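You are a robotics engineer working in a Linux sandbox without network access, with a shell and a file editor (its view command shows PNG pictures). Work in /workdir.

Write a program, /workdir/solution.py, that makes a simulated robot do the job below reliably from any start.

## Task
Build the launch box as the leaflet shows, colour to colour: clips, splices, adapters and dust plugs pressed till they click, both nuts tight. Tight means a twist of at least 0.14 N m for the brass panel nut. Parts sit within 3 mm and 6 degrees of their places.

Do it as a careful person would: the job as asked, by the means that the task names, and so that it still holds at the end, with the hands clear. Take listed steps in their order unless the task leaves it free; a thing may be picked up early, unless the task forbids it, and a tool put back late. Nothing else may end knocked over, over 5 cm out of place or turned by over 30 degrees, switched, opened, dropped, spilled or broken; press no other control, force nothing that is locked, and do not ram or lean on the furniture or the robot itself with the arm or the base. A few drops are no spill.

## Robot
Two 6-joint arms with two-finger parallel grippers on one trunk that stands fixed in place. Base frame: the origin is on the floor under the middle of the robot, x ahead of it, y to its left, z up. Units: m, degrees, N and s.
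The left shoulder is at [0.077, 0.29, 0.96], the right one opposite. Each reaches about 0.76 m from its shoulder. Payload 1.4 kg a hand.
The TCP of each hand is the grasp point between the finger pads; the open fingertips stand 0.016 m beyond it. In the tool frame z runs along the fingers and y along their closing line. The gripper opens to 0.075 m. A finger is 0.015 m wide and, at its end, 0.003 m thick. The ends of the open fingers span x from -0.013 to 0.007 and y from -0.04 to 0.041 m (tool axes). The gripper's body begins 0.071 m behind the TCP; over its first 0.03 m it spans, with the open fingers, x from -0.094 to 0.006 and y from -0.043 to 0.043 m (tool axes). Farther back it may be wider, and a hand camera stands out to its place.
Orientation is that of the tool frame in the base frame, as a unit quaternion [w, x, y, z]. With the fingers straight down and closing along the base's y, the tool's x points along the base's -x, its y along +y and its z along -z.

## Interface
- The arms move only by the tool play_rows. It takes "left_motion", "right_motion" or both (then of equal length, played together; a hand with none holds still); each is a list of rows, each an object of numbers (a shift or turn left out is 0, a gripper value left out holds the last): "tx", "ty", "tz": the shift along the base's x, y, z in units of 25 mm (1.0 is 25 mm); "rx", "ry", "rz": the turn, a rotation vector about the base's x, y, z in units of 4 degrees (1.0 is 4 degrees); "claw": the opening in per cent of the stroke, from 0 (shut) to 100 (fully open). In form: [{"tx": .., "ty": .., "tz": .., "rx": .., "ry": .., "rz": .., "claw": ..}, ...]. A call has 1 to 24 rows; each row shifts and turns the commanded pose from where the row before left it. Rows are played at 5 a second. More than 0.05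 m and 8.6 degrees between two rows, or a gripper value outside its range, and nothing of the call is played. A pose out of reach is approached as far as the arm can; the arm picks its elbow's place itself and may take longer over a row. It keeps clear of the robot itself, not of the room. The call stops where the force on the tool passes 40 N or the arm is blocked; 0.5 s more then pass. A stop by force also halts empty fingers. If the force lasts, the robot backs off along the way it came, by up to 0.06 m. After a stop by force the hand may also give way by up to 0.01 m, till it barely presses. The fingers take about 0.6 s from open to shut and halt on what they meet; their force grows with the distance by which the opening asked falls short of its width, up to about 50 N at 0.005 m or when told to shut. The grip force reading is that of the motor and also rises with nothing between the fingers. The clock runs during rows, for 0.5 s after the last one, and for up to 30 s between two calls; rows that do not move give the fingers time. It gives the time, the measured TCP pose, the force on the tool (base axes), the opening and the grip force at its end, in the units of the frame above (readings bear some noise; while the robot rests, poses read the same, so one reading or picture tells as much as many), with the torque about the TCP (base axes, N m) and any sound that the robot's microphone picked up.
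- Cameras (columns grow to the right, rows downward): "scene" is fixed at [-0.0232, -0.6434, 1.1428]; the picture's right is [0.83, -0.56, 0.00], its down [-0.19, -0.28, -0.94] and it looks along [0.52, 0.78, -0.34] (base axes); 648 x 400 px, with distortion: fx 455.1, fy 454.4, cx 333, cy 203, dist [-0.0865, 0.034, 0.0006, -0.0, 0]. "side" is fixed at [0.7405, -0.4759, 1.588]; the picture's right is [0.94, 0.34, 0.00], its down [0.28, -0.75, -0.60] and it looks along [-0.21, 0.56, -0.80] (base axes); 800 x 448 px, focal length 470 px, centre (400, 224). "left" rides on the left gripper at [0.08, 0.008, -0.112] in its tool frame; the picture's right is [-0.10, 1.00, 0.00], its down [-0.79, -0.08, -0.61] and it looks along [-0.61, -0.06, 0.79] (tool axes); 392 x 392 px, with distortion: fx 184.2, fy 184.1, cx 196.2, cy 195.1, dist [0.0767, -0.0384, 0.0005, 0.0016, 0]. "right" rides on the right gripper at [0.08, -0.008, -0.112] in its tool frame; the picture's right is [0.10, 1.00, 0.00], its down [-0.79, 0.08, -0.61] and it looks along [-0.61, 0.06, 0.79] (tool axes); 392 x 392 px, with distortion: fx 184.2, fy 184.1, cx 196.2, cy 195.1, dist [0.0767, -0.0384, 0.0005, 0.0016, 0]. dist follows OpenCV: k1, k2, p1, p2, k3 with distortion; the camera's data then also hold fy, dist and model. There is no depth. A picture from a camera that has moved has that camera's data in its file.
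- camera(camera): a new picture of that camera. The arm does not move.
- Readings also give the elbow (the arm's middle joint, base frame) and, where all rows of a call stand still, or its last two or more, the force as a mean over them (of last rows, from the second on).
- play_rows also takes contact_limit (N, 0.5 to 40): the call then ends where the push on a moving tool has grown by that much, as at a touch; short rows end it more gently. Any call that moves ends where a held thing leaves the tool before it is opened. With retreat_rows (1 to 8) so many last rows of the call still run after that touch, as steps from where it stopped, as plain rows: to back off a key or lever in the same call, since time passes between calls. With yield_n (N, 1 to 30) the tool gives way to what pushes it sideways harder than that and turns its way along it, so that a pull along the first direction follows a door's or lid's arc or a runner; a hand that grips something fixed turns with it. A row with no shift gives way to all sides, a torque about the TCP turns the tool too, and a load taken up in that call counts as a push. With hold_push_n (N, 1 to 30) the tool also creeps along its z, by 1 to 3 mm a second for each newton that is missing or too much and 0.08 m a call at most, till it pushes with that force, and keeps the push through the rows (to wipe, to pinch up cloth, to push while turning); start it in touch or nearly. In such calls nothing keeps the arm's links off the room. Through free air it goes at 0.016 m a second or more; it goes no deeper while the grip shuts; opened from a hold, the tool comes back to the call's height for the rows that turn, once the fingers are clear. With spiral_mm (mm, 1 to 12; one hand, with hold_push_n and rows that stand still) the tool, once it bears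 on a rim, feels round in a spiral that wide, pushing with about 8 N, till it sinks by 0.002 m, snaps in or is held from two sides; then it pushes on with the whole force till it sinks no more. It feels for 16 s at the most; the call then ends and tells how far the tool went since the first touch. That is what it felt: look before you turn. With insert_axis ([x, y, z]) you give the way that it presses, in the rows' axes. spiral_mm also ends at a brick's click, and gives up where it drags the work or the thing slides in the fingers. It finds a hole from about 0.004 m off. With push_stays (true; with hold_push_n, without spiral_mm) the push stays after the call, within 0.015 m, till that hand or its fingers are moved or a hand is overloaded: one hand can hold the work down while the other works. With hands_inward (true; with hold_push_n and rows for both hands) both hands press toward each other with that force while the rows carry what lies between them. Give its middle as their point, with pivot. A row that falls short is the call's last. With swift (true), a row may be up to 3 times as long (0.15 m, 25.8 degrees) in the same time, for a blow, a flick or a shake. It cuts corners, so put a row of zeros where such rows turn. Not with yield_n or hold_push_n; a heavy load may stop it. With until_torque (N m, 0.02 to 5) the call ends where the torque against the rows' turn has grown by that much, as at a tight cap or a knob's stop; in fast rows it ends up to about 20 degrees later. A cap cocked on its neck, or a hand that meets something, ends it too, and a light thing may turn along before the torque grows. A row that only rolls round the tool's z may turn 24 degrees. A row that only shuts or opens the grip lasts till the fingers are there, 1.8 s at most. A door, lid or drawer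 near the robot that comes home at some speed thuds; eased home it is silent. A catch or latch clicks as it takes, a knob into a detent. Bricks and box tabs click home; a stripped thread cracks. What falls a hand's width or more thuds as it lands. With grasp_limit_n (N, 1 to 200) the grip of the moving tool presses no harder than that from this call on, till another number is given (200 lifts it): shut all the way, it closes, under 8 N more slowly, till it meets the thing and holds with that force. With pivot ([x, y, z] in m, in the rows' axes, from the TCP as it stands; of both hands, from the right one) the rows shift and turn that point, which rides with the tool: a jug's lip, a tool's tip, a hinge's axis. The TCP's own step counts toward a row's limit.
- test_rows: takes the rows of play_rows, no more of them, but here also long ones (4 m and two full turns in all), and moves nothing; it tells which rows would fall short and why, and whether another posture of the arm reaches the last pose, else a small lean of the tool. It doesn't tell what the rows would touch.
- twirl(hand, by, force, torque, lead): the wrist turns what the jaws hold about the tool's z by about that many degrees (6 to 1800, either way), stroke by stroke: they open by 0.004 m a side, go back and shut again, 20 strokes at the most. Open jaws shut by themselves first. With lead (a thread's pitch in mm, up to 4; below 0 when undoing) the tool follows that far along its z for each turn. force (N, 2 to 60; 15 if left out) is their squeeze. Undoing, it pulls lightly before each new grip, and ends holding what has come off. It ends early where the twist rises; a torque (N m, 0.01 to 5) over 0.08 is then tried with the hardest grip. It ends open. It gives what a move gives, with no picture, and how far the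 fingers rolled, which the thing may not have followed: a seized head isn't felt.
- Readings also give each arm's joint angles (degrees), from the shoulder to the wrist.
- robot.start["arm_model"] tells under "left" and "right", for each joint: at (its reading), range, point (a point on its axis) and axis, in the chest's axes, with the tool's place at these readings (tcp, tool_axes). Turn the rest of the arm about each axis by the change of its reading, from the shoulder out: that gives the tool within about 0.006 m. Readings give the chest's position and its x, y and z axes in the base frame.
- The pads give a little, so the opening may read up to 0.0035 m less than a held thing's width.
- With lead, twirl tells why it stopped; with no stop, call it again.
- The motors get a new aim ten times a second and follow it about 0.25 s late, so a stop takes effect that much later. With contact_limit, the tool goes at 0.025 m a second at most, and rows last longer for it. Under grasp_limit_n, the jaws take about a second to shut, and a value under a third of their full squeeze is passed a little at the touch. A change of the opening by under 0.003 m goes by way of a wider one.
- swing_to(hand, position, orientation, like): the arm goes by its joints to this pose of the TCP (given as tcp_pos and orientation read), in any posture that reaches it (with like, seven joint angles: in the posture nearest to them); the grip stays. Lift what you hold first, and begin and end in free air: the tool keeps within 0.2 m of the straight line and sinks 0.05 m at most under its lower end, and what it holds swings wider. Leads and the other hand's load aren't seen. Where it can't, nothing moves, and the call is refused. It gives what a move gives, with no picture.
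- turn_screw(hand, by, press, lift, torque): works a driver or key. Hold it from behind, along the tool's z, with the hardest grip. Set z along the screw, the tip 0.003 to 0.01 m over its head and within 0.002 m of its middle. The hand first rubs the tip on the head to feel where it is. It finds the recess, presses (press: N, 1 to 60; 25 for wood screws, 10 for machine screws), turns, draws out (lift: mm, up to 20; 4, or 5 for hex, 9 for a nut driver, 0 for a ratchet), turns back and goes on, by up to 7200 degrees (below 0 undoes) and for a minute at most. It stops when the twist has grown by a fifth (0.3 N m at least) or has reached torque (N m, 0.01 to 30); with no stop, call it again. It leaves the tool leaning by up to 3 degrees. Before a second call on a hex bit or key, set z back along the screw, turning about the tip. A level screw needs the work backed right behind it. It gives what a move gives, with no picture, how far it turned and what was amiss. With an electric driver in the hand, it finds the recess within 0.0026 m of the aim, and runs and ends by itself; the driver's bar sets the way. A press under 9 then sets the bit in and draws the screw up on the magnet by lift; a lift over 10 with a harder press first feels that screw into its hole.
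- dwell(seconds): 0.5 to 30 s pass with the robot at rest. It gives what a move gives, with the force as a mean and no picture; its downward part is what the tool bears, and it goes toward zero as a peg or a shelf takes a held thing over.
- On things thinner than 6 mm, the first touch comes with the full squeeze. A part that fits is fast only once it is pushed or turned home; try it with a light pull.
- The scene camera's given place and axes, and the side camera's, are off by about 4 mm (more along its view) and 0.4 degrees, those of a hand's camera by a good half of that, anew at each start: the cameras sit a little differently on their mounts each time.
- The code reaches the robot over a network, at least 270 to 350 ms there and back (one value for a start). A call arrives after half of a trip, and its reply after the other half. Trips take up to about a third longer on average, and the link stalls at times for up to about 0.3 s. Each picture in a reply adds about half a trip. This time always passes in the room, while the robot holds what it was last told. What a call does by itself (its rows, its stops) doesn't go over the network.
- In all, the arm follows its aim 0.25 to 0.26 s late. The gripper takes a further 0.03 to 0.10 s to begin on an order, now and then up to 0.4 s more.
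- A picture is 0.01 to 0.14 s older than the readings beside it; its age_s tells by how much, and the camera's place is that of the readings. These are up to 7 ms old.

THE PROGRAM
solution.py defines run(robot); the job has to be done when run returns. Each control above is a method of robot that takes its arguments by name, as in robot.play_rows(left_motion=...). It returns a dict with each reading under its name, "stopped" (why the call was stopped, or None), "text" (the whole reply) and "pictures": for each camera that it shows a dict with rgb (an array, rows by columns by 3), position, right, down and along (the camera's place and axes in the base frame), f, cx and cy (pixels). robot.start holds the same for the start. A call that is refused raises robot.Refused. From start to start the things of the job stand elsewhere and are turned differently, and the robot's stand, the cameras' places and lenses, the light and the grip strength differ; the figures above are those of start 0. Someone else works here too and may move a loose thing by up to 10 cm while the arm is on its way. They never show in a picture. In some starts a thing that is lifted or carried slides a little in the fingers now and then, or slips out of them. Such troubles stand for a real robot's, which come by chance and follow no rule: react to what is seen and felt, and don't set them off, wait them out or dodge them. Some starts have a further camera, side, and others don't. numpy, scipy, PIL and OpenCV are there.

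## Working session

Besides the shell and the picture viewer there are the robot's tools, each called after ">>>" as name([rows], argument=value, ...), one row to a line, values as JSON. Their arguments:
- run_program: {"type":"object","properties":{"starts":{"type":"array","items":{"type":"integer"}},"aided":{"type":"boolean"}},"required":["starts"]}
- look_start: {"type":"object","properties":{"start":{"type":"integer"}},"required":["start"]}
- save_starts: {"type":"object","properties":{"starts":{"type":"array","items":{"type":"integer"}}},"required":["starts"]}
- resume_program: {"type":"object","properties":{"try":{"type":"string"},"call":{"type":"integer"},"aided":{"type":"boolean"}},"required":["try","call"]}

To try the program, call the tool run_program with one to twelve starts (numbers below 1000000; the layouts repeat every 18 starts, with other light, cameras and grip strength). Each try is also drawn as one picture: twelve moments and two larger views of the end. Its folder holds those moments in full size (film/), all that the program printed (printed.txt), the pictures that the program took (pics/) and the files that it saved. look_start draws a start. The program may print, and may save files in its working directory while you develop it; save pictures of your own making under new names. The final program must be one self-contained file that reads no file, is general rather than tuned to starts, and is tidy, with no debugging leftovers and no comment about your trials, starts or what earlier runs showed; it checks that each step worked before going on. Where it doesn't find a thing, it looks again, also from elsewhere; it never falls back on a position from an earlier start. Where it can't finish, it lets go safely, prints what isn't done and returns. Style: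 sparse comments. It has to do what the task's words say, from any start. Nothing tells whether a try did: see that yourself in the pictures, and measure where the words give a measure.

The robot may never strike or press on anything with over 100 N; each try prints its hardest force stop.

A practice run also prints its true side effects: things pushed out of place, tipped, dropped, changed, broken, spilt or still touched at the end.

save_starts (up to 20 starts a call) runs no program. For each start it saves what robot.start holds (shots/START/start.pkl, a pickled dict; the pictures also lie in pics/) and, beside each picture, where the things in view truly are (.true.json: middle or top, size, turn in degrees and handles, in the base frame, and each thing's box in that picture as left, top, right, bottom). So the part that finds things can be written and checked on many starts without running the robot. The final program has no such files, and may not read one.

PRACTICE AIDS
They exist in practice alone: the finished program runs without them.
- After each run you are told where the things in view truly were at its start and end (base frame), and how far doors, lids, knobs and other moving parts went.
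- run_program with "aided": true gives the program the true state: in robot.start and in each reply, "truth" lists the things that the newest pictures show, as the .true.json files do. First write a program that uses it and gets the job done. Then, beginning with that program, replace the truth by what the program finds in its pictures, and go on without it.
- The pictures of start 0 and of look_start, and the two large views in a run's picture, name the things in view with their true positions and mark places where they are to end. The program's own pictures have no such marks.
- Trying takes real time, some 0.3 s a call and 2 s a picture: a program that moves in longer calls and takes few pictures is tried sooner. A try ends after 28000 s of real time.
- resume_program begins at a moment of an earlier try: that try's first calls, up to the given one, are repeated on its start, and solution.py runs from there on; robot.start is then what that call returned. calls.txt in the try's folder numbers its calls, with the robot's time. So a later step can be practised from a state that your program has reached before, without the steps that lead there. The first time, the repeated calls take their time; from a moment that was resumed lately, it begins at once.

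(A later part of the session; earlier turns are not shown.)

```bash
cd /workdir; cat src/a_geom.py src/c_arm.py
```

```text
"""Builds the launch box: spools, hub clips, splices, panel, nuts, adapters, dust plugs.

The arms calibrate themselves on the case, bring it within upright reach and then fit each part
with an upright hand, aimed by what the hand camera sees of both the part and its seat.
"""
import itertools
from collections import namedtuple

import cv2
import numpy as np
from scipy.spatial import ConvexHull
from scipy.spatial.transform import Rotation

rad = np.radians
norm = np.linalg.norm
MM = 1e-3
UP = np.array([0.0, 0.0, 1.0])
TABLE = 0.74
SIGN = {'left': -1, 'right': 1}


# ---------------------------------------------------------------- geometry

def rot_x(a):
    c, s = np.cos(a), np.sin(a)
    return np.array([[1, 0, 0], [0, c, -s], [0, s, c]])


def rot_y(a):
    c, s = np.cos(a), np.sin(a)
    return np.array([[c, 0, s], [0, 1, 0], [-s, 0, c]])


def rot_z(a):
    c, s = np.cos(a), np.sin(a)
    return np.array([[c, -s, 0], [s, c, 0], [0, 0, 1]])


def rot(v):
    return cv2.Rodrigues(np.array(v, float))[0]


def rotvec(R):
    return Rotation.from_matrix(R).as_rotvec()


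def unit(v):
    return v / (norm(v, axis=-1, keepdims=True) + 1e-12)


def wrap(a, period=2 * np.pi):
    return (a + period / 2) % period - period / 2


def pose(R=None, p=(0, 0, 0)):
    T = np.eye(4)
    T[:3, 3] = p
    if R is not None:
        T[:3, :3] = R
    return T


def flat(x, y, yaw, z=TABLE):
    return pose(rot_z(yaw), (x, y, z))


def inv(T):
    return pose(T[:3, :3].T, -T[:3, :3].T @ T[:3, 3])


def apply(T, X):
    return np.asarray(X) @ T[:3, :3].T + T[:3, 3]


def twist(v):
    return pose(rot(v[3:]), v[:3])


def untwist(T):
    return np.r_[T[:3, 3], rotvec(T[:3, :3])]


def shifted(T, d):
    return pose(T[:3, :3], T[:3, 3] + d)


def turned(T, v, about):
    """T turned by the rotation vector v about a point, both in T's parent frame."""
    return pose(rot(v) @ T[:3, :3], about + rot(v) @ (T[:3, 3] - about))


def yaw_of(T):
    return np.arctan2(T[1, 0], T[0, 0])


def bearing(v):
    return np.arctan2(v[1], v[0])


def tilt_of(T):
    return np.arccos(np.clip(T[2, 2], -1, 1))


def aligning(a, b):
    """The least rotation vector that takes direction a to b."""
    c = np.cross(a, b)
    return unit(c) * np.arctan2(norm(c), np.dot(a, b))


def jacobian(f, x, step):
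    y = f(x)
    return y, np.column_stack([(f(x + e * step) - y) / step for e in np.eye(len(x))])


# ---------------------------------------------------------------- kinematics

TOOL = np.array([0.044, 0.0, 0.1663])
UPPER, FORE, FORE_RISE, WRIST = 0.264, 0.245, 0.06, 0.0739
Q_LOW, Q_HIGH = rad([-110, -40, 19, -88, -88, -118]), rad([110, 118, 170, 88, 88, 118])


def shoulder(side):
    return np.array([0.06, -0.3 * SIGN[side], 0.96])


def chain(side, q):
    """Points on the joint axes, the axes, and the tool's pose."""
    A = rot_z(q[0])
    p0 = shoulder(side)
    p1 = p0 + 0.02 * A[:, 0]
    p2 = p1 + A @ rot_y(q[1]) @ [0, 0, UPPER]
    p3 = p2 + A @ rot_y(q[1] + q[2]) @ [-FORE_RISE, 0, FORE]
    L = A @ rot_y(q[1] + q[2] + q[3])
    p4 = p3 + WRIST * L[:, 2]
    R = L @ rot_x(q[4]) @ rot_z(q[5])
    axes = np.array([UP, A[:, 1], A[:, 1], A[:, 1], L[:, 0], R[:, 2]])
    return np.array([p0, p1, p2, p3, p4, p4]), axes, pose(R, p4 + R @ TOOL)


def forward(side, q):
    return chain(side, q)[2]


def inverse(side, T):
    R = T[:3, :3]
    w = T[:3, 3] - R @ TOOL - shoulder(side)
    q1 = np.arctan2(w[1], w[0])
    M = rot_z(-q1) @ R
    q5 = -np.arcsin(np.clip(M[1, 2], -1, 1))
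    pitch = np.arctan2(M[0, 2], M[2, 2]) % (2 * np.pi)
    q6 = yaw_of((rot_y(pitch) @ rot_x(q5)).T @ M)
    r = np.hypot(w[0], w[1]) - 0.02 - WRIST * np.sin(pitch)
    u = w[2] - WRIST * np.cos(pitch)
    fore = np.hypot(FORE, FORE_RISE)
    c = (r * r + u * u - UPPER ** 2 - fore ** 2) / (2 * UPPER * fore)
    if abs(c) > 1:
        return None
    bend = np.arccos(c)
    q2 = np.arctan2(r, u) - np.arctan2(fore * np.sin(bend), UPPER + fore * c)
    q3 = bend + np.arctan2(FORE_RISE, FORE)
    return np.array([q1, q2, q3, pitch - q2 - q3, q5, q6])


def slack(q):
    """Degrees to the nearest joint limit."""
    return -90.0 if q is None else np.degrees(min((q - Q_LOW).min(), (Q_HIGH - q).min()))


def tool_jacobian(side, q):
    points, axes, T = chain(side, q)
    return np.vstack([np.cross(axes, T[:3, 3] - points).T, axes.T])


def gravity(side, q):
    """Rough torque of the arm's weight on each joint."""
    p, axes, T = chain(side, q)
    centres = np.array([p[0], (p[1] + p[2]) / 2, (p[2] + p[3]) / 2, (p[3] + p[4]) / 2,
                        p[4] + 0.03 * T[:3, 2], p[4] + 0.085 * T[:3, 2]])
    mass = np.array([0, 1.47, 0.98, 0.47, 0.4, 0.7])
    arm = np.cumsum((mass[:, None] * centres)[::-1], 0)[::-1] - np.cumsum(mass[::-1])[::-1, None] * p
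    return 9.81 * (axes[:, 1] * arm[:, 0] - axes[:, 0] * arm[:, 1])


def downward(yaw, pitch=0.0):
    """Fingers down, camera behind them as seen along yaw; pitch swings the fingertips ahead."""
    return rot_z(yaw) @ rot_y(-pitch) @ np.diag([-1.0, 1.0, -1.0])


# ---------------------------------------------------------------- arms

STROKE = 0.075
TIP = 0.0155
CHEST = np.array([0.06, 0.0, 0.96])
BACKLASH = rad([0.17, 0.04, 0, 0, 0.05, 0.03])
FRICTION = rad([0.26, 0.85, 0.55, 0.42, 0.35, 0.45])
READY = rad([0, 22, 85, 70, 0, 0])
STIFFNESS = np.array([150, 150, 150, 13, 13, 11])
SCATTER = rad([0.025, 0.09, 0.11, 0.07, 0.07, 0.03])


# Along a finger in the tool's frame: z, the x of its flared edge, its thickness (mm).
FINGER = np.array([(15.5, -5, 2), (0, -19, 4.5), (-20, -37, 11), (-40, -57, 21), (-50, -72, 27), (-58, -96, 33)])


def finger_points(width):
    out = []
    for z in np.r_[15.5:-1:-3.1, -4:-60:-6]:
        back, thick = (np.interp(-z, -FINGER[:, 0], FINGER[:, i]) for i in (1, 2))
        out += [(x, y, z) for x in np.linspace(back, 6, 4 + int(-back / 9)) for y in (0, thick)]
    one = np.array(out) * MM + [0, width / 2, 0]
    return np.r_[one, one * [1, -1, 1]]


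def hand_pieces(width):
    """The corners of the convex pieces that the hand's own camera sees of it."""
    rings = [np.array([(x, width / MM / 2 + y, z) for x in (back, 6) for y in (0, thick)]) for z, back, thick in FINGER]
    body = np.array(list(itertools.product((-96, 8), (-52, 52), (-56, -100))))
    return [np.r_[a, b] * [1, e, 1] * MM for a, b in zip(rings, rings[1:]) for e in (-1, 1)] + [body * MM]


def body_points():
    body = itertools.product(np.linspace(-96, 8, 7), np.linspace(-52, 52, 7), (-60, -95))
    camera = [(x + 13 * np.cos(a), y, z + 13 * np.sin(a)) for x, z in ((80, -112), (45, -125))
              for y in (-22, 0, 22) for a in np.arange(8) * np.pi / 4]
    wrist = itertools.product((-80, -8), (-36, 0, 36), (-130, -170))
    return np.array([*body, *camera, *wrist]) * MM


BODY = body_points()
FINGER_PAIR = finger_points(0.0)


def hand_points(width):
    side = np.repeat([1, -1], len(FINGER_PAIR) // 2)[:, None] * [0, width / 2, 0]
    return np.r_[FINGER_PAIR + side, BODY]


class Trouble(Exception):
    """A step went wrong in a way that looking again may mend."""


class Rig:
    """Kalman filter over the trunk's lean, each arm's errors and the places of case and panel."""
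    SLOT = {'left': np.r_[0:27, 54:57], 'right': np.r_[27:57], 'case': np.r_[57:60], 'panel': np.r_[60:63]}

    def __init__(self):
        # Per joint: offset, flex under gravity, play under gravity; then the camera's mount and the arm's base.
        mean = np.r_[rad([0] * 6 + [0, .05, .04, .2, .15, 0] + [0, 0, 0, .07, .08, 0] + [0] * 6), 0, 0, -4 * MM]
        spread = np.r_[rad([.5, .7, .8, 2.3, 1.3, 2.3, 0, .025, .07, .1, .2, 0, 0, 0, 0, .07, .04, .05]),
                       [2.2 * MM] * 3, rad([.25] * 3), 7 * MM, 4 * MM, 3 * MM]
        self.x = np.r_[mean, mean, 0, -0.015, 0, np.zeros(6)]
        self.P = np.diag(np.r_[spread, spread, 0.004, 0.006, 0.006, np.ones(6)] ** 2)

    def place(self, name):
        return flat(*self.x[self.SLOT[name]])

    def reset(self, name, T, shift=0.03, turn=0.2):
        i = self.SLOT[name]
        self.x[i] = T[0, 3], T[1, 3], yaw_of(T)
        self.P[i], self.P[:, i] = 0, 0
        self.P[i, i] = np.array([shift, shift, turn]) ** 2

    def update(self, view, name, M, information):
        """Takes in a sighting M of case or panel; False if it does not fit what is known."""
        arm = view.arm
        i = np.r_[self.SLOT[arm.side], self.SLOT[name]]

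        def misfit(v):
            camera = arm.tool_at(view.q, view.lash, v) @ twist(v[33:]) @ arm.mount(v)
            return untwist(inv(flat(*v[30:33])) @ camera @ M)

        x = self.x
        for _ in range(2):
            r, J = jacobian(misfit, np.r_[x[i], np.zeros(6)], 1e-5)
            noise = J[:, 33:] * np.repeat([0.4 * MM, rad(0.11)], 3)
            H = np.zeros((6, len(x)))
            H[:, i] = J[:, :33]
            S = H @ self.P @ H.T + noise @ noise.T + 4 * np.linalg.inv(information)
            gain = self.P @ H.T @ np.linalg.inv(S)
            surprise = r + H @ (self.x - x)
            x = self.x - gain @ surprise
        if surprise @ np.linalg.solve(S, surprise) > 40:
            return False
        self.x, self.P = x, self.P - gain @ S @ gain.T
        return True


def between(A, B, s):
    return pose(rot(s * rotvec(B[:3, :3] @ A[:3, :3].T)) @ A[:3, :3], A[:3, 3] + s * (B[:3, 3] - A[:3, 3]))


def gap(A, B):
    """Shift and turn from A to B in the base's axes."""
    return np.r_[B[:3, 3] - A[:3, 3], rotvec(B[:3, :3] @ A[:3, :3].T)]


class Arm:
    """q holds the joints as read, aim the joints as commanded, tool the true pose of the TCP."""
    WEIGHT = np.array([1 / MM, 1 / MM, 0.6 / MM, 1 / rad(1.6), 1 / rad(1.6), 1 / rad(1.0)])

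    def __init__(self, robot, side, rig):
        self.robot, self.side, self.rig = robot, side, rig
        self.base = shoulder(side)
        self.lash = np.zeros(6)
        self.stiction = FRICTION[:, None] * [-1, 1] - rad([0, 0.2, 0, 0.05, 0, 0])[:, None]
        self.load, self.weight = None, 0.0
        self.clicks = 0
        self.q = None
        self.read(robot.start)
        self.aim = self.q
        self.camera = inv(forward(side, self.q)) @ View(robot.start['pictures'][side]).T

    def read(self, reply):
        j, e = reply[self.side + '_joint angles'], SIGN[self.side]
        w, *xyz = reply[self.side + '_orientation']
        q = self.fused(rad([e * j[0], j[1], j[3], j[4], e * (j[5] - 90), e * j[6]]),
                       pose(Rotation.from_quat([*xyz, w]).as_matrix(), reply[self.side + '_tcp_pos']), rad(0.04))
        if self.q is not None:
            self.lash = np.clip(self.lash - (q - self.q), -BACKLASH, BACKLASH)
        self.q, self.reply = q, reply
        self.width = reply[self.side + '_grip_width']
        self.force = np.array(reply[self.side + '_force'])
        self.twist = reply[self.side + '_torque'][2]
        self.clicks += 'snap' in reply['text']

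    def call(self, control, **arguments):
        try:
            self.read(getattr(self.robot, control)(**arguments))
        except self.robot.Refused as refusal:
            raise Trouble(f'{control} was refused: {refusal}')

    @property
    def lag(self):
        """How far each joint's command must lead, backward and forward, to move it."""
        if not self.weight:
            return self.stiction
        return self.stiction + (self.levers(self.load.local)[2] * self.weight / STIFFNESS)[:, None]

    def fused(self, q, T, turn):
        """Joint angles that agree best with their rounded readings and with the tool's pose."""
        weight = 1 / np.repeat([0.07 * MM, turn], 3)
        J = tool_jacobian(self.side, q) * weight[:, None]
        return q + np.linalg.solve(J.T @ J + np.eye(6) / rad(0.04) ** 2, J.T @ (gap(forward(self.side, q), T) * weight))

    def error(self, q, lash, x=None):
        x = self.rig.x[Rig.SLOT[self.side]] if x is None else x
        g = gravity(self.side, q)
        return x[:6] + x[6:12] * g + x[12:18] * np.tanh(g / 0.05) + lash

    def tool_at(self, q, lash, x=None):
        return self.trunk(x) @ forward(self.side, q + self.error(q, lash, x))

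    def trunk(self, x=None):
        x = self.rig.x[Rig.SLOT[self.side]] if x is None else x
        return shifted(turned(np.eye(4), x[27:30], CHEST), x[24:27])

    def mount(self, x=None):
        x = self.rig.x[Rig.SLOT[self.side]] if x is None else x
        return self.camera @ twist(x[18:24])

    @property
    def tool(self):
        return self.tool_at(self.q, self.lash)

    def strain(self, T):
        """A cost for being near the joints' limits or full stretch at T."""
        q = inverse(self.side, inv(self.trunk()) @ T)
        if q is not None:
            q = q - self.rig.x[Rig.SLOT[self.side]][:6]
        if slack(q) < 2.5:
            return np.inf
        return 4 * np.exp(np.maximum(Q_LOW - q, q - Q_HIGH) / rad([8, 8, 16, 6, 20, 8])).sum()

    def above(self, T, height):
        """The pose from which a dip by that height ends at T."""
        q = self.solve(T)
        if q is None:
            raise Trouble('a pose is out of reach')
        return self.tool_at(q + np.eye(6)[1] * height / tool_jacobian(self.side, q)[2, 1], 0)

    def solve(self, T):
        """Joint readings that put the true TCP at T, or None."""
        q = inverse(self.side, inv(self.trunk()) @ T)
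        return None if q is None else q - self.error(q - self.error(q, 0), 0)

    def play(self, stops, opening=None, pace=0.04, **options):
        """Commands a run through joint vectors, in rows no longer than pace."""
        aims, turn = [self.aim], rad(18 if options.get('swift') else 8)
        for q in stops:
            q0 = aims[-1]
            poses = [forward(self.side, q0 + (q - q0) * s) for s in np.linspace(0, 1, 9)]
            steps = np.array([gap(a, b) for a, b in zip(poses, poses[1:])])
            n = int(8 * max(norm(steps[:, :3], axis=1).max() / pace, norm(steps[:, 3:], axis=1).max() / turn)) + 1
            aims += [q0 + (q - q0) * (k + 1) / n for k in range(n)]
        for first in range(0, len(aims) - 1, 24):
            part = aims[first:first + 25]
            poses = [forward(self.side, q) for q in part]
            rows = [dict(zip(('tx', 'ty', 'tz', 'rx', 'ry', 'rz'), (gap(a, b) / np.repeat([0.025, rad(4)], 3)).tolist()))
                    for a, b in zip(poses, poses[1:])]
            if opening is not None:
                rows[0]['claw'] = float(np.clip(100 * opening / STROKE, 0, 100))
            self.call('play_rows', **{self.side + '_motion': rows}, **options)
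            self.aim = part[-1]
            stop = self.reply['stopped'] or 'out of reach' in self.reply['text'] and 'out of reach'
            if stop:
                self.relax()
                if 'until_torque' in options:
                    return stop
                raise Trouble(f'the {self.side} arm stopped: {stop}')

    def grip(self, opening, **options):
        self.play([self.aim], opening, **options)

    def push(self, force):
        self.call('play_rows', **{self.side + '_motion': [{}] * 10}, hold_push_n=force)

    def sweep(self, stops, opening=None, pace=0.04):
        self.play(stops, opening, pace, **({} if self.load else {'swift': True}))
        self.lash = -BACKLASH * np.tanh((self.aim - self.q) / rad(0.1))

    def swing(self, aim):
        """Sets the joints' aims exactly, which rows do not."""
        aim, e = np.clip(aim, Q_LOW + rad(0.3), Q_HIGH - rad(0.3)), SIGN[self.side]
        T, a = forward(self.side, aim), np.degrees(aim).tolist()
        *xyz, w = Rotation.from_matrix(T[:3, :3]).as_quat().tolist()
        self.call('swing_to', hand=self.side, position=T[:3, 3].tolist(), orientation=[w, *xyz],
                  like=[e * a[0], a[1], 0.0, a[2], a[3], 90 + e * a[4], e * a[5]])
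        self.aim = aim

    def relax(self):
        """Commands the arm to where it is, so that no joint is about to slip."""
        self.swing(self.q + self.lag.mean(1))

    def levers(self, grip=np.eye(4)):
        points, axes, T = chain(self.side, self.q + self.error(self.q, 0))
        return np.vstack([np.cross(axes, (T @ grip)[:3, 3] - points).T, axes.T])

    def correction(self, goal, grip=np.eye(4), weight=WEIGHT, joints=range(6), later=()):
        """The joint turns that gain more than their stick and slip would cost, and the present miss.

        Joints in later are left for a later move but count as free."""
        J, e = self.levers(grip) * weight[:, None], gap(self.tool @ grip, goal) * weight
        scatter = (norm(J, axis=0) * SCATTER) ** 2
        options = []
        for n in range(len(joints) + 1):
            for free in map(list, itertools.combinations(joints, n)):
                dq = np.zeros(6)
                dq[free + list(later)] = np.linalg.lstsq(J[:, free + list(later)], e, rcond=1e-4)[0]
                rest = e - J @ dq
                beyond = np.maximum(Q_LOW - self.q - dq, self.q + dq - Q_HIGH) + rad(1.5)
                dq[list(later)] = 0
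                options.append((rest @ rest + scatter[free].sum() + 1e4 * (beyond[free] > 0).sum(), dq, rest))
        return min(options, key=lambda o: o[0])[1], options[0][2] / weight

    def lead(self, way):
        return way * np.maximum(way * np.where(way > 0, self.lag[:, 1], self.lag[:, 0]), way * (self.aim - self.q))

    def learn(self, way, before):
        trail = self.aim - self.q - (self.lag - self.stiction)[:, 0]
        for j in np.flatnonzero(way * (self.q - before) > rad(0.05)):
            seen = way[j] * np.clip(way[j] * trail[j], 0.2 * FRICTION[j], 1.8 * FRICTION[j])
            self.stiction[j, int(way[j] > 0)] += 0.3 * (seen - self.stiction[j, int(way[j] > 0)])

    def nudge(self, dq, free_air=True):
        """Turns joints by dq, allowing for friction and backlash; the others keep their aim."""
        way, before = np.sign(dq), self.q
        self.swing(np.where(way, self.q + dq + self.lash + way * BACKLASH + self.lead(way), self.aim))
        if free_air:
            self.learn(way, before)

    def dip(self, depth, grip=np.eye(4), free_air=False):
        """Lowers or lifts by the shoulder alone, along an arc that is known beforehand."""
        self.nudge(np.eye(6)[1] * -depth / self.levers(grip)[2, 1], free_air)

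    def glide(self, goal, pace=0.012, opening=None, free_air=True):
        """A straight move in which each joint's command leads by its friction."""
        start, before = self.tool, self.q
        d = gap(start, goal)
        n = int(max(norm(d[:3]) / pace, norm(d[3:]) / rad(300 * pace))) + 1
        q, aims, lag = before, [], self.lag
        way = np.sign(self.correction(goal)[0]) if norm(d[:3]) < 0.03 else np.ones(6)
        free = way != 0
        for k in range(n):
            T, last = between(start, goal, (k + 1) / n), q
            for _ in range(4):
                J = tool_jacobian(self.side, q) * self.WEIGHT[:, None] * free
                e = gap(self.tool_at(q, np.where(free, -BACKLASH * way, self.lash)), T) * self.WEIGHT
                step = np.linalg.lstsq(J, e, rcond=1e-4)[0]
                q = np.clip(q + step / max(1, abs(step).max() / 0.1), Q_LOW + rad(1), Q_HIGH - rad(1))
                way = np.where(q > last, 1, -1) * free
            lead = np.where(way > 0, lag[:, 1], lag[:, 0])
            if k == 0:
                aims.append(np.where(free, before + 0.8 * lead, self.aim))
            aims.append(np.where(free, np.clip(q + lead, Q_LOW, Q_HIGH), self.aim))
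        self.play(aims, opening)
        if free_air:
            self.learn(way, before)

    def roll(self, start, angle, about, **options):
        """Turns the tool from the pose start about an upright axis; returns why it stopped early."""
        steps = np.linspace(0, angle, int(abs(angle) / rad(14 if options.get('swift') else 6)) + 2)
        path = [self.solve(turned(start, UP * a, about)) for a in steps]
        if any(q is None for q in path):
            raise Trouble('no room to turn the wrist')
        path = np.array(path) + (self.q - path[0]) * np.linspace(1, 0, len(path))[:, None] ** 4
        way = np.tanh(np.gradient(path, axis=0) / rad(0.05))
        return self.play(path + self.lag.mean(1) + way * (0.4 * np.ptp(self.lag, axis=1) + BACKLASH), **options)

    def settle(self, goal, grip=np.eye(4), weight=WEIGHT, tolerance=1.0, tries=5, **joints):
        """Nudges until the weighted miss is within tolerance; returns that miss."""
        for left in range(tries, -1, -1):
            dq, miss = self.correction(goal, grip, weight, **joints)
            if not left or norm(miss * weight) < tolerance or not dq.any():
                return miss
            self.nudge(dq)

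    def look(self):
        view = View(self.robot.camera(camera=self.side)['pictures'][self.side])
        view.arm, view.lash, view.width = self, self.lash, self.width
        view.q = self.q = self.fused(self.q, view.T @ inv(self.camera), rad(0.02))
        self.locate(view)
        return view

    def locate(self, view):
        view.tool = self.tool_at(view.q, view.lash)
        view.T = view.tool @ self.mount()
        view.fingers = view.covered([apply(view.tool, X) for X in hand_pieces(view.width + 1.5 * MM)])
        view.hand = view.hidden = grown(view.fingers, 3)
```

```bash
cd /workdir; cat src/b_vision.py
```

```text
# ---------------------------------------------------------------- models (sizes in mm)

def box(x, y, z0, z1, dx, dy, colour=''):
    return False, np.array([x, y, (z0 + z1) / 2]) * MM, np.array([dx, dy, z1 - z0]) * MM / 2, colour


def disc(x, y, z0, z1, d, colour=''):
    return (True,) + box(x, y, z0, z1, d, d, colour)[1:]


RGB = dict(table=(95, 98, 104), black=(35, 35, 37), alu=(185, 185, 188), white=(190, 188, 182),
           steel=(150, 150, 155), hole=(60, 60, 64), shade=(70, 68, 64), yellow=(215, 165, 20),
           orange=(215, 80, 25), red=(180, 35, 35), purple=(120, 80, 170), brass=(170, 130, 40),
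           blue=(30, 55, 185), green=(40, 130, 55), beige=(200, 170, 115), teal=(45, 155, 165))
HUBS = {'yellow': (-46, 24), 'orange': (46, 24)}
CRADLES = ((-36, -36), (36, -36))
STUDS = ((-88, -14), (88, -14))
PORTS = {'blue': (-54, -38), 'green': (-18, -38), 'beige': (18, -38), 'teal': (54, -38)}
RIM, LEDGE, STUD_TOP, PIN_TOP, PLATE = 54.5, 50.0, 58.0, 38.3, 2.0


def case_solids():
    s = [box(0, 0, 0, 3, 206, 136, 'black'), box(0, -68, 16.5, 39.4, 110.6, 0.05, 'yellow')]
    for e in (-1, 1):
        s += [box(0, e * 66.5, 0, RIM, 206, 3, 'black'), box(e * 101.5, 0, 0, RIM, 3, 136, 'black')]
    for colour, (x, y) in HUBS.items():
        s += [disc(x, y, 3, 3.3, 40.3, colour), disc(x, y, 3, 27.2, 14.4, colour), disc(x, y, 3, PIN_TOP, 5, 'steel')]
    for x, y in STUDS:
        s += [box(np.sign(x) * 90, y, 0, LEDGE, 20, 20, 'black'), disc(x, y, LEDGE, STUD_TOP, 5, 'steel')]
    for (x0, y), e in itertools.product(CRADLES, (-1, 1)):
        x = x0 + 16.7 * e
        for bx, by, top, dx, dy in ((x, y, 14.2, 11.7, 13.3), (x + 4.6 * e, y, 18.1, 2.5, 13.3),
                                    (x, y - 5.45, 19.5, 11.7, 2.5), (x, y + 5.45, 19.5, 11.7, 2.5)):
            s += [box(bx, by, 3, top, dx, dy, 'shade'), box(bx, by, top, top + 0.02, dx, dy, 'white')]
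    return s


def panel_solids():
    top, paint = PLATE, PLATE + 0.02
    s = [box(0, 0, 0, top, 198, 128, 'alu'), box(0, 14, 20, 26.5, 65, 13.3, 'black')]
    for colour, (x, y) in PORTS.items():
        s += [box(x, y, top, paint, 14, 11.6, 'hole')]
        s += [box(x, y + 11 * e, top, paint, 28, 6, colour) for e in (-1, 1)]
    for x, y in STUDS:
        s += [disc(x, y, top, paint, 7.2, 'hole'), disc(np.sign(x) * 26, 14, top, 20, 7.6, 'black')]
    return s


def raised(solids, dz):
    return [(r, c + UP * dz * MM, h, k) for r, c, h, k in solids]


def rings(solid, n=20):
    """The lower and the upper outline of a solid."""
    is_round, c, h, _ = solid
    a = np.linspace(0, 2 * np.pi, n, endpoint=False)
    ring = np.c_[np.cos(a), np.sin(a), 0 * a] * 1.008 if is_round else [[1, -1, 0], [1, 1, 0], [-1, 1, 0], [-1, -1, 0]]
    return c + ring * h - h[2] * UP, c + ring * h + h[2] * UP


# Slabs from the foot up; 'dark' and 'light' mark a hole's mouth and the splice's cap.
SHAPES = {
    'spool': [disc(0, 0, 0, 2, 56), disc(0, 0, 2, 24, 50, 'none'), disc(0, 0, 24, 26, 56),
              disc(0, 0, 26, 26.02, 16, 'none')],
    'clip': [disc(0, 0, 0, 10.4, 23.7), disc(0, 0, 10.4, 11.7, 21.9), disc(0, 0, 0, 0.02, 5.2, 'dark')],
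    'splice': [box(0, 0, 0, 4.7, 37.8, 6.1), box(0, 0, 4.7, 6.5, 30, 5.2, 'light')],
    'nut': [disc(0, 0, 0, 1.3, 15.5), disc(0, 0, 1.3, 7, 11), disc(0, 0, 7, 16.5, 21.2), disc(0, 0, 16.5, 17.7, 18.5)],
    'adapter': [box(0, 0, 0, 11, 13.2, 10.8), box(0, 0, 11, 13.4, 22, 10.9), box(0, 0, 13.4, 25.6, 13.1, 11.2),
                box(0, 0, 24.8, 24.82, 9, 7.2, 'dark')],
    'plug': [box(0, 0, 0, 8, 9, 7), box(0, 0, 8, 9.5, 13, 10.7), box(0, 0, 9.5, 20.3, 11.3, 5.7)],
}


class Solids:
    """Upright boxes and cylinders in one frame."""

    def __init__(self, solids):
        self.solids = solids
        self.round = np.array([s[0] for s in solids])
        self.mid = np.array([s[1] for s in solids])
        self.half = np.array([s[2] for s in solids])
        X = np.vstack([np.vstack(rings(s)) for s in solids])
        self.hull = X[ConvexHull(X).vertices]
        self.size = np.ptp(self.hull, axis=0)
        self.middle = UP * self.hull[:, 2].max() / 2
        self.radius = norm(self.hull - self.middle, axis=1).max()

    def distances(self, X):
        """Signed distance of each point from the nearest solid."""
        d = abs(X[:, None] - self.mid) - self.half
        d[:, self.round, :2] = (norm(X[:, None, :2] - self.mid[self.round, :2], axis=2)
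                                - self.half[self.round, 0])[..., None] * [1, 0] - [0, 1]
        return (norm(np.maximum(d, 0), axis=2) + np.minimum(d.max(2), 0)).min(1)

    def cast(self, eye, rays):
        """Distance to and index of the first solid on each ray (-1: none)."""
        rel = self.mid - eye
        i, k = np.nonzero((rel ** 2).sum(1) - (rays @ rel.T) ** 2 < (self.half ** 2).sum(1))
        d, c, h = np.where(abs(rays[i]) < 1e-9, 1e-9, rays[i]), rel[k], self.half[k]
        near, far = (c - np.sign(d) * h) / d, (c + np.sign(d) * h) / d
        r = self.round[k]
        a, b = (d[r, :2] ** 2).sum(1), (d[r, :2] * c[r, :2]).sum(1)
        q = b * b - a * ((c[r, :2] ** 2).sum(1) - h[r, 0] ** 2)
        root = np.sqrt(np.maximum(q, 0))
        near[r, :2] = np.where(q > 0, (b - root) / a, np.inf)[:, None]
        far[r, :2] = ((b + root) / a)[:, None]
        t = near.max(1)
        hit = np.flatnonzero((t < far.min(1)) & (t > 0))
        hit = hit[np.argsort(-t[hit])]
        dist, index = np.full(len(rays), np.inf), np.full(len(rays), -1)
        dist[i[hit]], index[i[hit]] = t[hit], k[hit]
        return dist, index


class Model(Solids):
    """Case or panel, for edge fitting. The others give no edges but may hide some or lie behind them."""

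    def __init__(self, solids, others=()):
        super().__init__([*solids, *others])
        self.own = solids
        self.rgb = np.array([RGB[s[3]] for s in self.solids] + [RGB['table']], float)
        self.paint = [s for s in solids if s[3] in CLASS]
        self.fixed = self.fixed_edges()

    @staticmethod
    def along(a, b):
        n = int(np.clip(norm(b - a) / 0.0025, 2, 30))
        return np.c_[a + (b - a) * (np.arange(n)[:, None] + 1) / (n + 1), np.tile(unit(b - a), (n, 1))]

    def fixed_edges(self):
        out = []
        for is_round, c, h, _ in self.own:
            ends = [(1,) if v < 1e-4 else (-1, 1) for v in h]
            if is_round:
                a = np.linspace(0, 2 * np.pi, int(np.clip(2500 * h[0], 10, 40)), endpoint=False)
                ring = np.c_[np.cos(a), np.sin(a), 0 * a]
                out += [np.c_[c + h[0] * ring + e * h[2] * UP, np.cross(UP, ring)] for e in ends[2]]
                continue
            for i in np.flatnonzero(h >= MM):
                j, k = (i + 1) % 3, (i + 2) % 3
                E = np.diag(h)
                for m in (c + a * E[j] + b * E[k] for a in ends[j] for b in ends[k]):
                    out.append(self.along(m - E[i], m + E[i]))
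        return np.vstack(out)

    def edges(self, eye):
        """Points on the edges with their tangents."""
        out = [self.fixed]
        for is_round, c, h, _ in self.own:
            e = (eye - c)[:2]
            if is_round and h[2] > MM and norm(e) > h[0]:
                for a in np.arctan2(e[1], e[0]) + np.array([-1, 1]) * np.arccos(h[0] / norm(e)):
                    m = c + h[0] * np.array([np.cos(a), np.sin(a), 0])
                    out.append(self.along(m - h[2] * UP, m + h[2] * UP))
        out = np.vstack(out)
        return out[:, :3], out[:, 3:]


# ---------------------------------------------------------------- pictures

RED, ORANGE, WARM, GREEN, TEAL, BLUE, PURPLE = range(1, 8)
# Hue range in degrees and least saturation of each class; brass, beige and yellow share one.
HUES = {RED: (-20, 9, 0.4), ORANGE: (9, 29, 0.45), WARM: (29, 66, 0.2), GREEN: (100, 150, 0.3),
        TEAL: (165, 205, 0.3), BLUE: (215, 250, 0.5), PURPLE: (255, 295, 0.2)}
CLASS = dict(red=RED, orange=ORANGE, yellow=WARM, brass=WARM, beige=WARM, green=GREEN, teal=TEAL,
             blue=BLUE, purple=PURPLE)


def grown(mask, n):
    return cv2.dilate(np.uint8(mask), np.ones((2 * n + 1, 2 * n + 1), np.uint8)) > 0


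def hue_saturation(rgb):
    a, b = rgb @ [0.816, -0.408, -0.408], rgb @ [0, 0.707, -0.707]
    return (np.degrees(np.arctan2(b, a)) + 40) % 360 - 40, np.hypot(a, b) / (rgb.mean(-1) + 6)


def classify(rgb):
    """The picture balanced on its greys, and each pixel's colour class (0: none)."""
    few = rgb[::4, ::4].reshape(-1, 3)
    grey = few[(hue_saturation(few)[1] < 0.16) & (abs(few.mean(1) - 125) < 65)]
    if len(grey) > 100:
        rgb = rgb / np.median(grey / grey.mean(1, keepdims=True), axis=0)
    hue, saturation = hue_saturation(rgb)
    classes = np.zeros(hue.shape, np.uint8)
    for k, (low, high, least) in HUES.items():
        classes[(hue >= low) & (hue < high) & (saturation > least) & (saturation * rgb.mean(-1) > 12)] = k
    return rgb, classes


class Blob(namedtuple('Blob', 'hue pixels eye ray angle saturation whole')):
    """A patch of colour; angle is the solid angle that it fills."""

    def at_height(self, z):
        return self.eye + self.ray * (z - self.eye[2]) / min(self.ray[2], -1e-3)

    def miss(self, X):
        return norm(np.cross(self.ray, X - self.eye))

    def area(self, X):
        return self.angle * norm(X - self.eye) ** 2


class View:
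    """One picture. T is the camera's pose; hand marks the gripper, hidden all that edge fits skip."""

    def __init__(self, pic):
        self.rgb = np.asarray(pic['rgb'], np.float32)[..., :3]
        self.size = np.array(self.rgb.shape[1::-1])
        self.f = np.array([pic['f'], pic.get('fy') or pic['f']], float)
        self.c = np.array([pic['cx'], pic['cy']], float)
        self.k = np.zeros(5) if pic.get('dist') is None else np.array(pic['dist'], float)
        U, _, Vt = np.linalg.svd(np.column_stack([pic['right'], pic['down'], pic['along']]))
        self.T = pose(U @ Vt, pic['position'])
        self.hand = self.hidden = np.zeros(self.rgb.shape[:2], bool)
        self.balanced, self.colours = classify(self.rgb)

    def distort(self, n):
        x, y = n[..., 0], n[..., 1]
        r = np.minimum(x * x + y * y, 2.2)
        k1, k2, p1, p2, k3 = self.k
        g = 1 + r * (k1 + r * (k2 + r * k3))
        return np.stack([x * g + 2 * p1 * x * y + p2 * (r + 2 * x * x),
                         y * g + 2 * p2 * x * y + p1 * (r + 2 * y * y)], -1)

    def project(self, X):
        return self.distort(np.clip(X[..., :2] / np.maximum(X[..., 2:], 1e-3), -4, 4)) * self.f + self.c

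    def pixel(self, X):
        return self.project(apply(inv(self.T), X))

    def rays(self, uv):
        d = (np.asarray(uv, float) - self.c) / self.f
        n = d.copy()
        for _ in range(6):
            n += d - self.distort(n)
        return unit(np.concatenate([n, np.ones_like(n[..., :1])], -1))

    def shows(self, uv, margin=3):
        inside = (uv >= margin).all(-1) & (uv <= self.size - 1 - margin).all(-1)
        ij = np.int32(np.clip(uv + 0.5, 0, self.size - 1))
        return inside & ~self.hidden[ij[..., 1], ij[..., 0]]

    def sample(self, uv):
        uv = uv.astype(np.float32)
        return cv2.remap(self.rgb, uv[..., 0], uv[..., 1], cv2.INTER_CUBIC, borderMode=cv2.BORDER_REPLICATE)

    def covered(self, pieces, grow=0):
        """Mask of the convex hulls of sets of points."""
        mask, camera = np.zeros(self.hidden.shape, np.uint8), inv(self.T)
        for X in pieces:
            X = apply(camera, X)
            X = X[X[:, 2] > 0.01]
            if len(X) > 2:
                cv2.fillConvexPoly(mask, cv2.convexHull(np.int32(self.project(X) * 8)), 1, shift=3)
        return grown(mask, grow)

    def blobs(self, hue, skip=False):
        """Patches of one colour class, largest first."""
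        own = (self.colours == hue) & ~(self.hand | skip)
        count, labels = cv2.connectedComponents(np.uint8(grown(own, 1)))
        rows, columns = np.nonzero(own)
        label, beside_hand, out = labels[rows, columns], grown(self.hand, 1), []
        for k in np.flatnonzero(np.bincount(label, minlength=count) >= 10):
            uv = np.c_[columns, rows][label == k]
            ray, at = self.rays(uv.mean(0)), tuple(uv.T[::-1])
            whole = (uv > 0).all() and (uv < self.size - 1).all() and not beside_hand[at].any()
            out.append(Blob(hue, uv, self.T[:3, 3], self.T[:3, :3] @ ray, len(uv) * ray[2] ** 3 / self.f.prod(),
                            np.median(hue_saturation(self.balanced[at])[1]), whole))
        return sorted(out, key=lambda b: -b.angle)


def visible_edges(view, model, M):
    """Edge points of a model at M (in the camera's frame), with image normals and colour steps."""
    eye = inv(M)[:3, 3]
    P, T = model.edges(eye)
    X = apply(M, P)
    keep = (X[:, 2] > 0.03) & view.shows(view.project(X))
    P, T = P[keep], T[keep]
    keep = model.cast(eye, unit(P - eye))[0] > norm(P - eye, axis=1) - 0.4 * MM
    P, T = P[keep], T[keep]
    uv = view.project(apply(M, P))
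    N = unit(view.project(apply(M, P + T * 1e-4)) - uv)[:, ::-1] * [-1, 1]
    beside = uv + N * np.array([-1.4, -0.3, 0.3, 1.4])[:, None, None]
    rgb = model.rgb[model.cast(eye, view.rays(beside.reshape(-1, 2)) @ M[:3, :3])[1]].reshape(4, -1, 3)
    keep = (rgb[1] != rgb[2]).any(1) & (rgb[0] == rgb[1]).all(1) & (rgb[2] == rgb[3]).all(1)
    return P[keep], N[keep], unit(rgb[2] - rgb[1])[keep]


def match_edges(view, uv, N, step, reach):
    """The nearest strong colour step along each normal, and a weight for it."""
    s = np.arange(-reach - 0.75, reach + 0.76, 0.25)
    line = uv[:, None] + N[:, None] * s[:, None]
    side = N[:, None, ::-1] * [0.7, -0.7]
    g = np.einsum('nsc,nc->ns', sum(view.sample(line + e * side) for e in (-1, 0, 1)) / 3, step)
    g, s = g[:, 4:] - g[:, :-4], s[3:-3]
    peak = (g[:, 1:-1] >= g[:, :-2]) & (g[:, 1:-1] > g[:, 2:])
    j = (g[:, 1:-1] * peak * np.exp(-0.5 * (s / reach) ** 2)).argmax(1)
    i = np.arange(len(uv))
    a, b, c = g[i, j], g[i, j + 1], g[i, j + 2]
    good = peak[i, j] & (b > 7)
    offset = np.where(good, s[j] + 0.125 * (a - c) / np.minimum(a - 2 * b + c, -1e-6), 0)
    return uv + N * offset[:, None], good * np.clip(b / 30, 0, 1)


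def fit_edges(view, model, M, reaches, spread, least):
    """Refines M. Returns it with the share of edges met and the information on its twist."""
    start, prior = M, np.diag((0.3 / np.array(spread)) ** 2)
    for n, reach in enumerate(reaches):
        if n % 2 == 0 or n == len(reaches) - 1:
            P, N, step = visible_edges(view, model, M)
        if len(P) < 25:
            return M, 0.0, prior
        found, weight = match_edges(view, view.project(apply(M, P)), N, step, reach)
        for _ in range(3):
            r, J = jacobian(lambda v: ((view.project(apply(M @ twist(v), P)) - found) * N).sum(1), np.zeros(6), 1e-5)
            w = weight / (1 + (r / (0.15 * reach)) ** 2)
            H = J.T @ (J * w[:, None])
            M = M @ twist(-np.linalg.solve(H + prior, J.T @ (w * r) + prior @ untwist(inv(start) @ M)))
    return M, np.sum((weight > 0) & (abs(r) < 0.6)) / max(len(r), least), H + prior


# ---------------------------------------------------------------- small parts in pictures

def slab_faces(solid):
    """Faces of a slab: corner points, outward normal, and the shading channels that they feed."""
    _, c, h, mark = solid
    low, high = rings(solid)
    faces = [(high, UP), (low, -UP)]
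    if h[2] > 1e-4:
        faces += [(np.array([low[i - 1], low[i], high[i], high[i - 1]]), unit((low[i - 1] + high[i]) / 2 - c))
                  for i in range(len(low))]
    out = []
    for points, n in faces:
        feed = [0, 0, 0, 1] if mark == 'dark' else np.r_[n ** 2, 0] * (mark != 'none')
        out.append((points, n, tuple(255.0 * np.array(feed)), mark == 'light'))
    return out


class Shape(Solids):
    """A small part as a stack of slabs, drawn as coverage maps for its differently lit faces."""
    FINE = 5

    def __init__(self, slabs, matt=0.5):
        super().__init__(slabs)
        self.matt, self.lathed = matt, slabs[0][0]
        self.light = any(s[3] == 'light' for s in slabs)
        faces = [(s[1][2], f) for s in slabs for f in slab_faces(s)]
        self.level = np.array([z for z, _ in faces])
        self.span = np.array([s[2][2] + (s[2][2] < 1e-4) * 2 * MM for s in slabs for _ in slab_faces(s)])
        self.points = np.vstack([f[0] for _, f in faces])
        self.ends = np.cumsum([0] + [len(f[0]) for _, f in faces])
        self.normals = np.array([f[1] for _, f in faces])
        self.feeds = [f[2] for _, f in faces]
        self.cap = np.array([f[3] for _, f in faces])

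    def sides(self):
        """The orientations in which the part can lie on its side, with its top toward x."""
        out, a = [], rad(np.arange(50, 131))
        for axis in range(1 if self.lathed else 2):
            height = ((self.hull - self.middle)[:, [axis, 2]] @ [np.sin(a), -np.cos(a)]).max(0)
            out += [rot_y(a[i]) @ rot_z(-axis * np.pi / 2) for i in range(12, 69) if height[i - 12:i + 13].argmin() == 12]
        return out

    def draw(self, view, M, up, corner, size):
        eye, bright = inv(M)[:3, 3], self.cap & (self.normals @ up > 0.7)
        uv = np.int32(((view.project(apply(M, self.points)) - corner + 0.5) * self.FINE - 0.5) * 16)
        canvas = np.zeros((size[1] * self.FINE, size[0] * self.FINE, 4), np.uint8)
        front = np.flatnonzero(((eye - self.points[self.ends[:-1]]) * self.normals).sum(1) > 0)
        for i in front[np.argsort((self.span - abs(self.level - eye[2]))[front], kind='stable')]:
            cv2.fillConvexPoly(canvas, uv[self.ends[i]:self.ends[i + 1]], (0, 0, 0, 255) if bright[i] else self.feeds[i], shift=4)
        return np.float32(cv2.resize(canvas, tuple(int(v) for v in size), interpolation=cv2.INTER_AREA)) / 255


class Patch:
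    """The pixels round a part, reduced to how much of the part's colour each one holds."""

    def __init__(self, view, hue, centre, radius, screened, alike):
        """The part may be covered where screened, and other things of its colour may show where alike."""
        self.view, self.camera = view, inv(view.T)
        X = apply(self.camera, centre)
        uv = view.project(X)
        reach = np.ptp(view.project(X + radius * np.r_[np.eye(3), -np.eye(3)]), axis=0) / 2 + 4
        self.corner = np.int32(np.clip(uv - reach, 0, view.size - 8))
        self.size = np.int32(np.clip(uv + reach + 1, self.corner + 8, view.size)) - self.corner
        window = np.s_[self.corner[1]:self.corner[1] + self.size[1], self.corner[0]:self.corner[0] + self.size[0]]
        rgb, classes = view.balanced[window], view.colours[window]
        own = classes == hue
        self.use = ~grown((classes > 0) & ~grown(own, 2), 1)
        screened, alike = screened[window], alike[window]
        own &= self.use & ~alike
        self.floor, self.ceiling = np.where(alike, 0, -9)[self.use], np.where(screened, 0, 9)[self.use]
        self.clear = ~(screened | alike)[self.use]
        self.count = int(own.sum())
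        mean = rgb[own].mean(0) if self.count else np.array(RGB[next(k for k in CLASS if CLASS[k] == hue)], float)
        around = np.r_[rgb[self.use & ~grown(classes == hue, 3)], np.full((20, 3), 60.0)]
        tint = rgb @ np.linalg.solve(around.T @ around / len(around) + 30 * np.eye(3), mean)
        light = rgb @ [0.299, 0.587, 0.114]
        self.inner = ~(grown(~own, 1) | screened)
        self.tint = tint[self.use] / (np.percentile(tint[own], 80) if self.count else np.inf)
        self.light = np.float32(light / (np.percentile(light[own], 65) if self.count else 100))

    def misfit(self, shape, T):
        """Residuals of the part at T: its outline in the blurred colour, its faces in the brightness."""
        faces = cv2.GaussianBlur(shape.draw(self.view, self.camera @ T, T[2, :3], self.corner, self.size), (3, 3), 0.45)
        cover = faces.sum(2)
        solid = cover ** 6 * self.use + 1e-6
        around = cv2.GaussianBlur(solid * self.light, (5, 5), 0.8) / cv2.GaussianBlur(solid, (5, 5), 0.8)
        lit = cover * (solid * self.light + (1 - solid) * around)
        B = cv2.GaussianBlur(np.dstack([cover, faces[..., 3], lit]), (7, 7), 1.15)[self.use]
        expect = np.array([0.9, 0, 0] if shape.light else [0.2, 0, 0.75])
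        a = np.linalg.solve(B.T * self.clear @ B + 3 * np.eye(3), B.T * self.clear @ self.tint + 3 * expect)
        a *= max(1.0, 0.7 / max(a[0] + a[2], 0.1))
        C, light = faces[self.inner], self.light[self.inner]
        expect = np.r_[0.6 + 0.45 * T[2, :3] ** 2, 1.3 if shape.light else 0.4]
        b = np.linalg.solve(C.T @ C + np.eye(4), C.T @ light + expect)
        b[3] = max(b[3], 1.5 * b[:3].mean()) if shape.light else min(b[3], 0.8 * b[:3].mean())
        return np.r_[np.clip(B @ a - self.tint, self.floor, self.ceiling), shape.matt * (C @ b - cover[self.inner] * light)]


def refine(residual, x, step, rounds=6):
    """Gauss-Newton with central differences; returns the parameters and the sum of squares."""
    r = residual(x)
    for _ in range(rounds):
        J = np.column_stack([(residual(x + e) - residual(x - e)) / 2 for e in np.diag(step)])
        d = -np.linalg.solve(J.T @ J + 1e-3 * np.eye(len(x)), J.T @ r)
        d /= max(1.0, abs(d).max() / 8)
        for gain in (1.0, 0.4):
            trial = residual(x + gain * d * step)
            if trial @ trial < r @ r:
                x, r = x + gain * d * step, trial
                break
        else:
            break
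        if abs(d).max() < 0.15:
            break
    return x, float(r @ r)


SHAPE = {kind: Shape(slabs, 0.05 if kind == 'nut' else 0.4) for kind, slabs in SHAPES.items()}


def fit_part(shape, patches, T, freedom, spread, rounds=6):
    """Fits a part's pose. Each row of freedom is a shift and a turn about its middle, with its spread."""
    middle, freedom, spread = apply(T, shape.middle), np.asarray(freedom, float), np.asarray(spread, float)

    def at(x):
        v = x @ freedom
        return shifted(turned(T, v[3:], middle), v[:3])

    def residual(x):
        return np.concatenate([p.misfit(shape, at(x)) for p in patches] + [0.3 * x / spread])

    step = np.where(norm(freedom[:, :3], axis=1) > 0, 0.35 * MM, rad(2.5))
    x, cost = refine(residual, np.zeros(len(step)), step, rounds)
    return at(x), cost / max(1, sum(p.count for p in patches))
```

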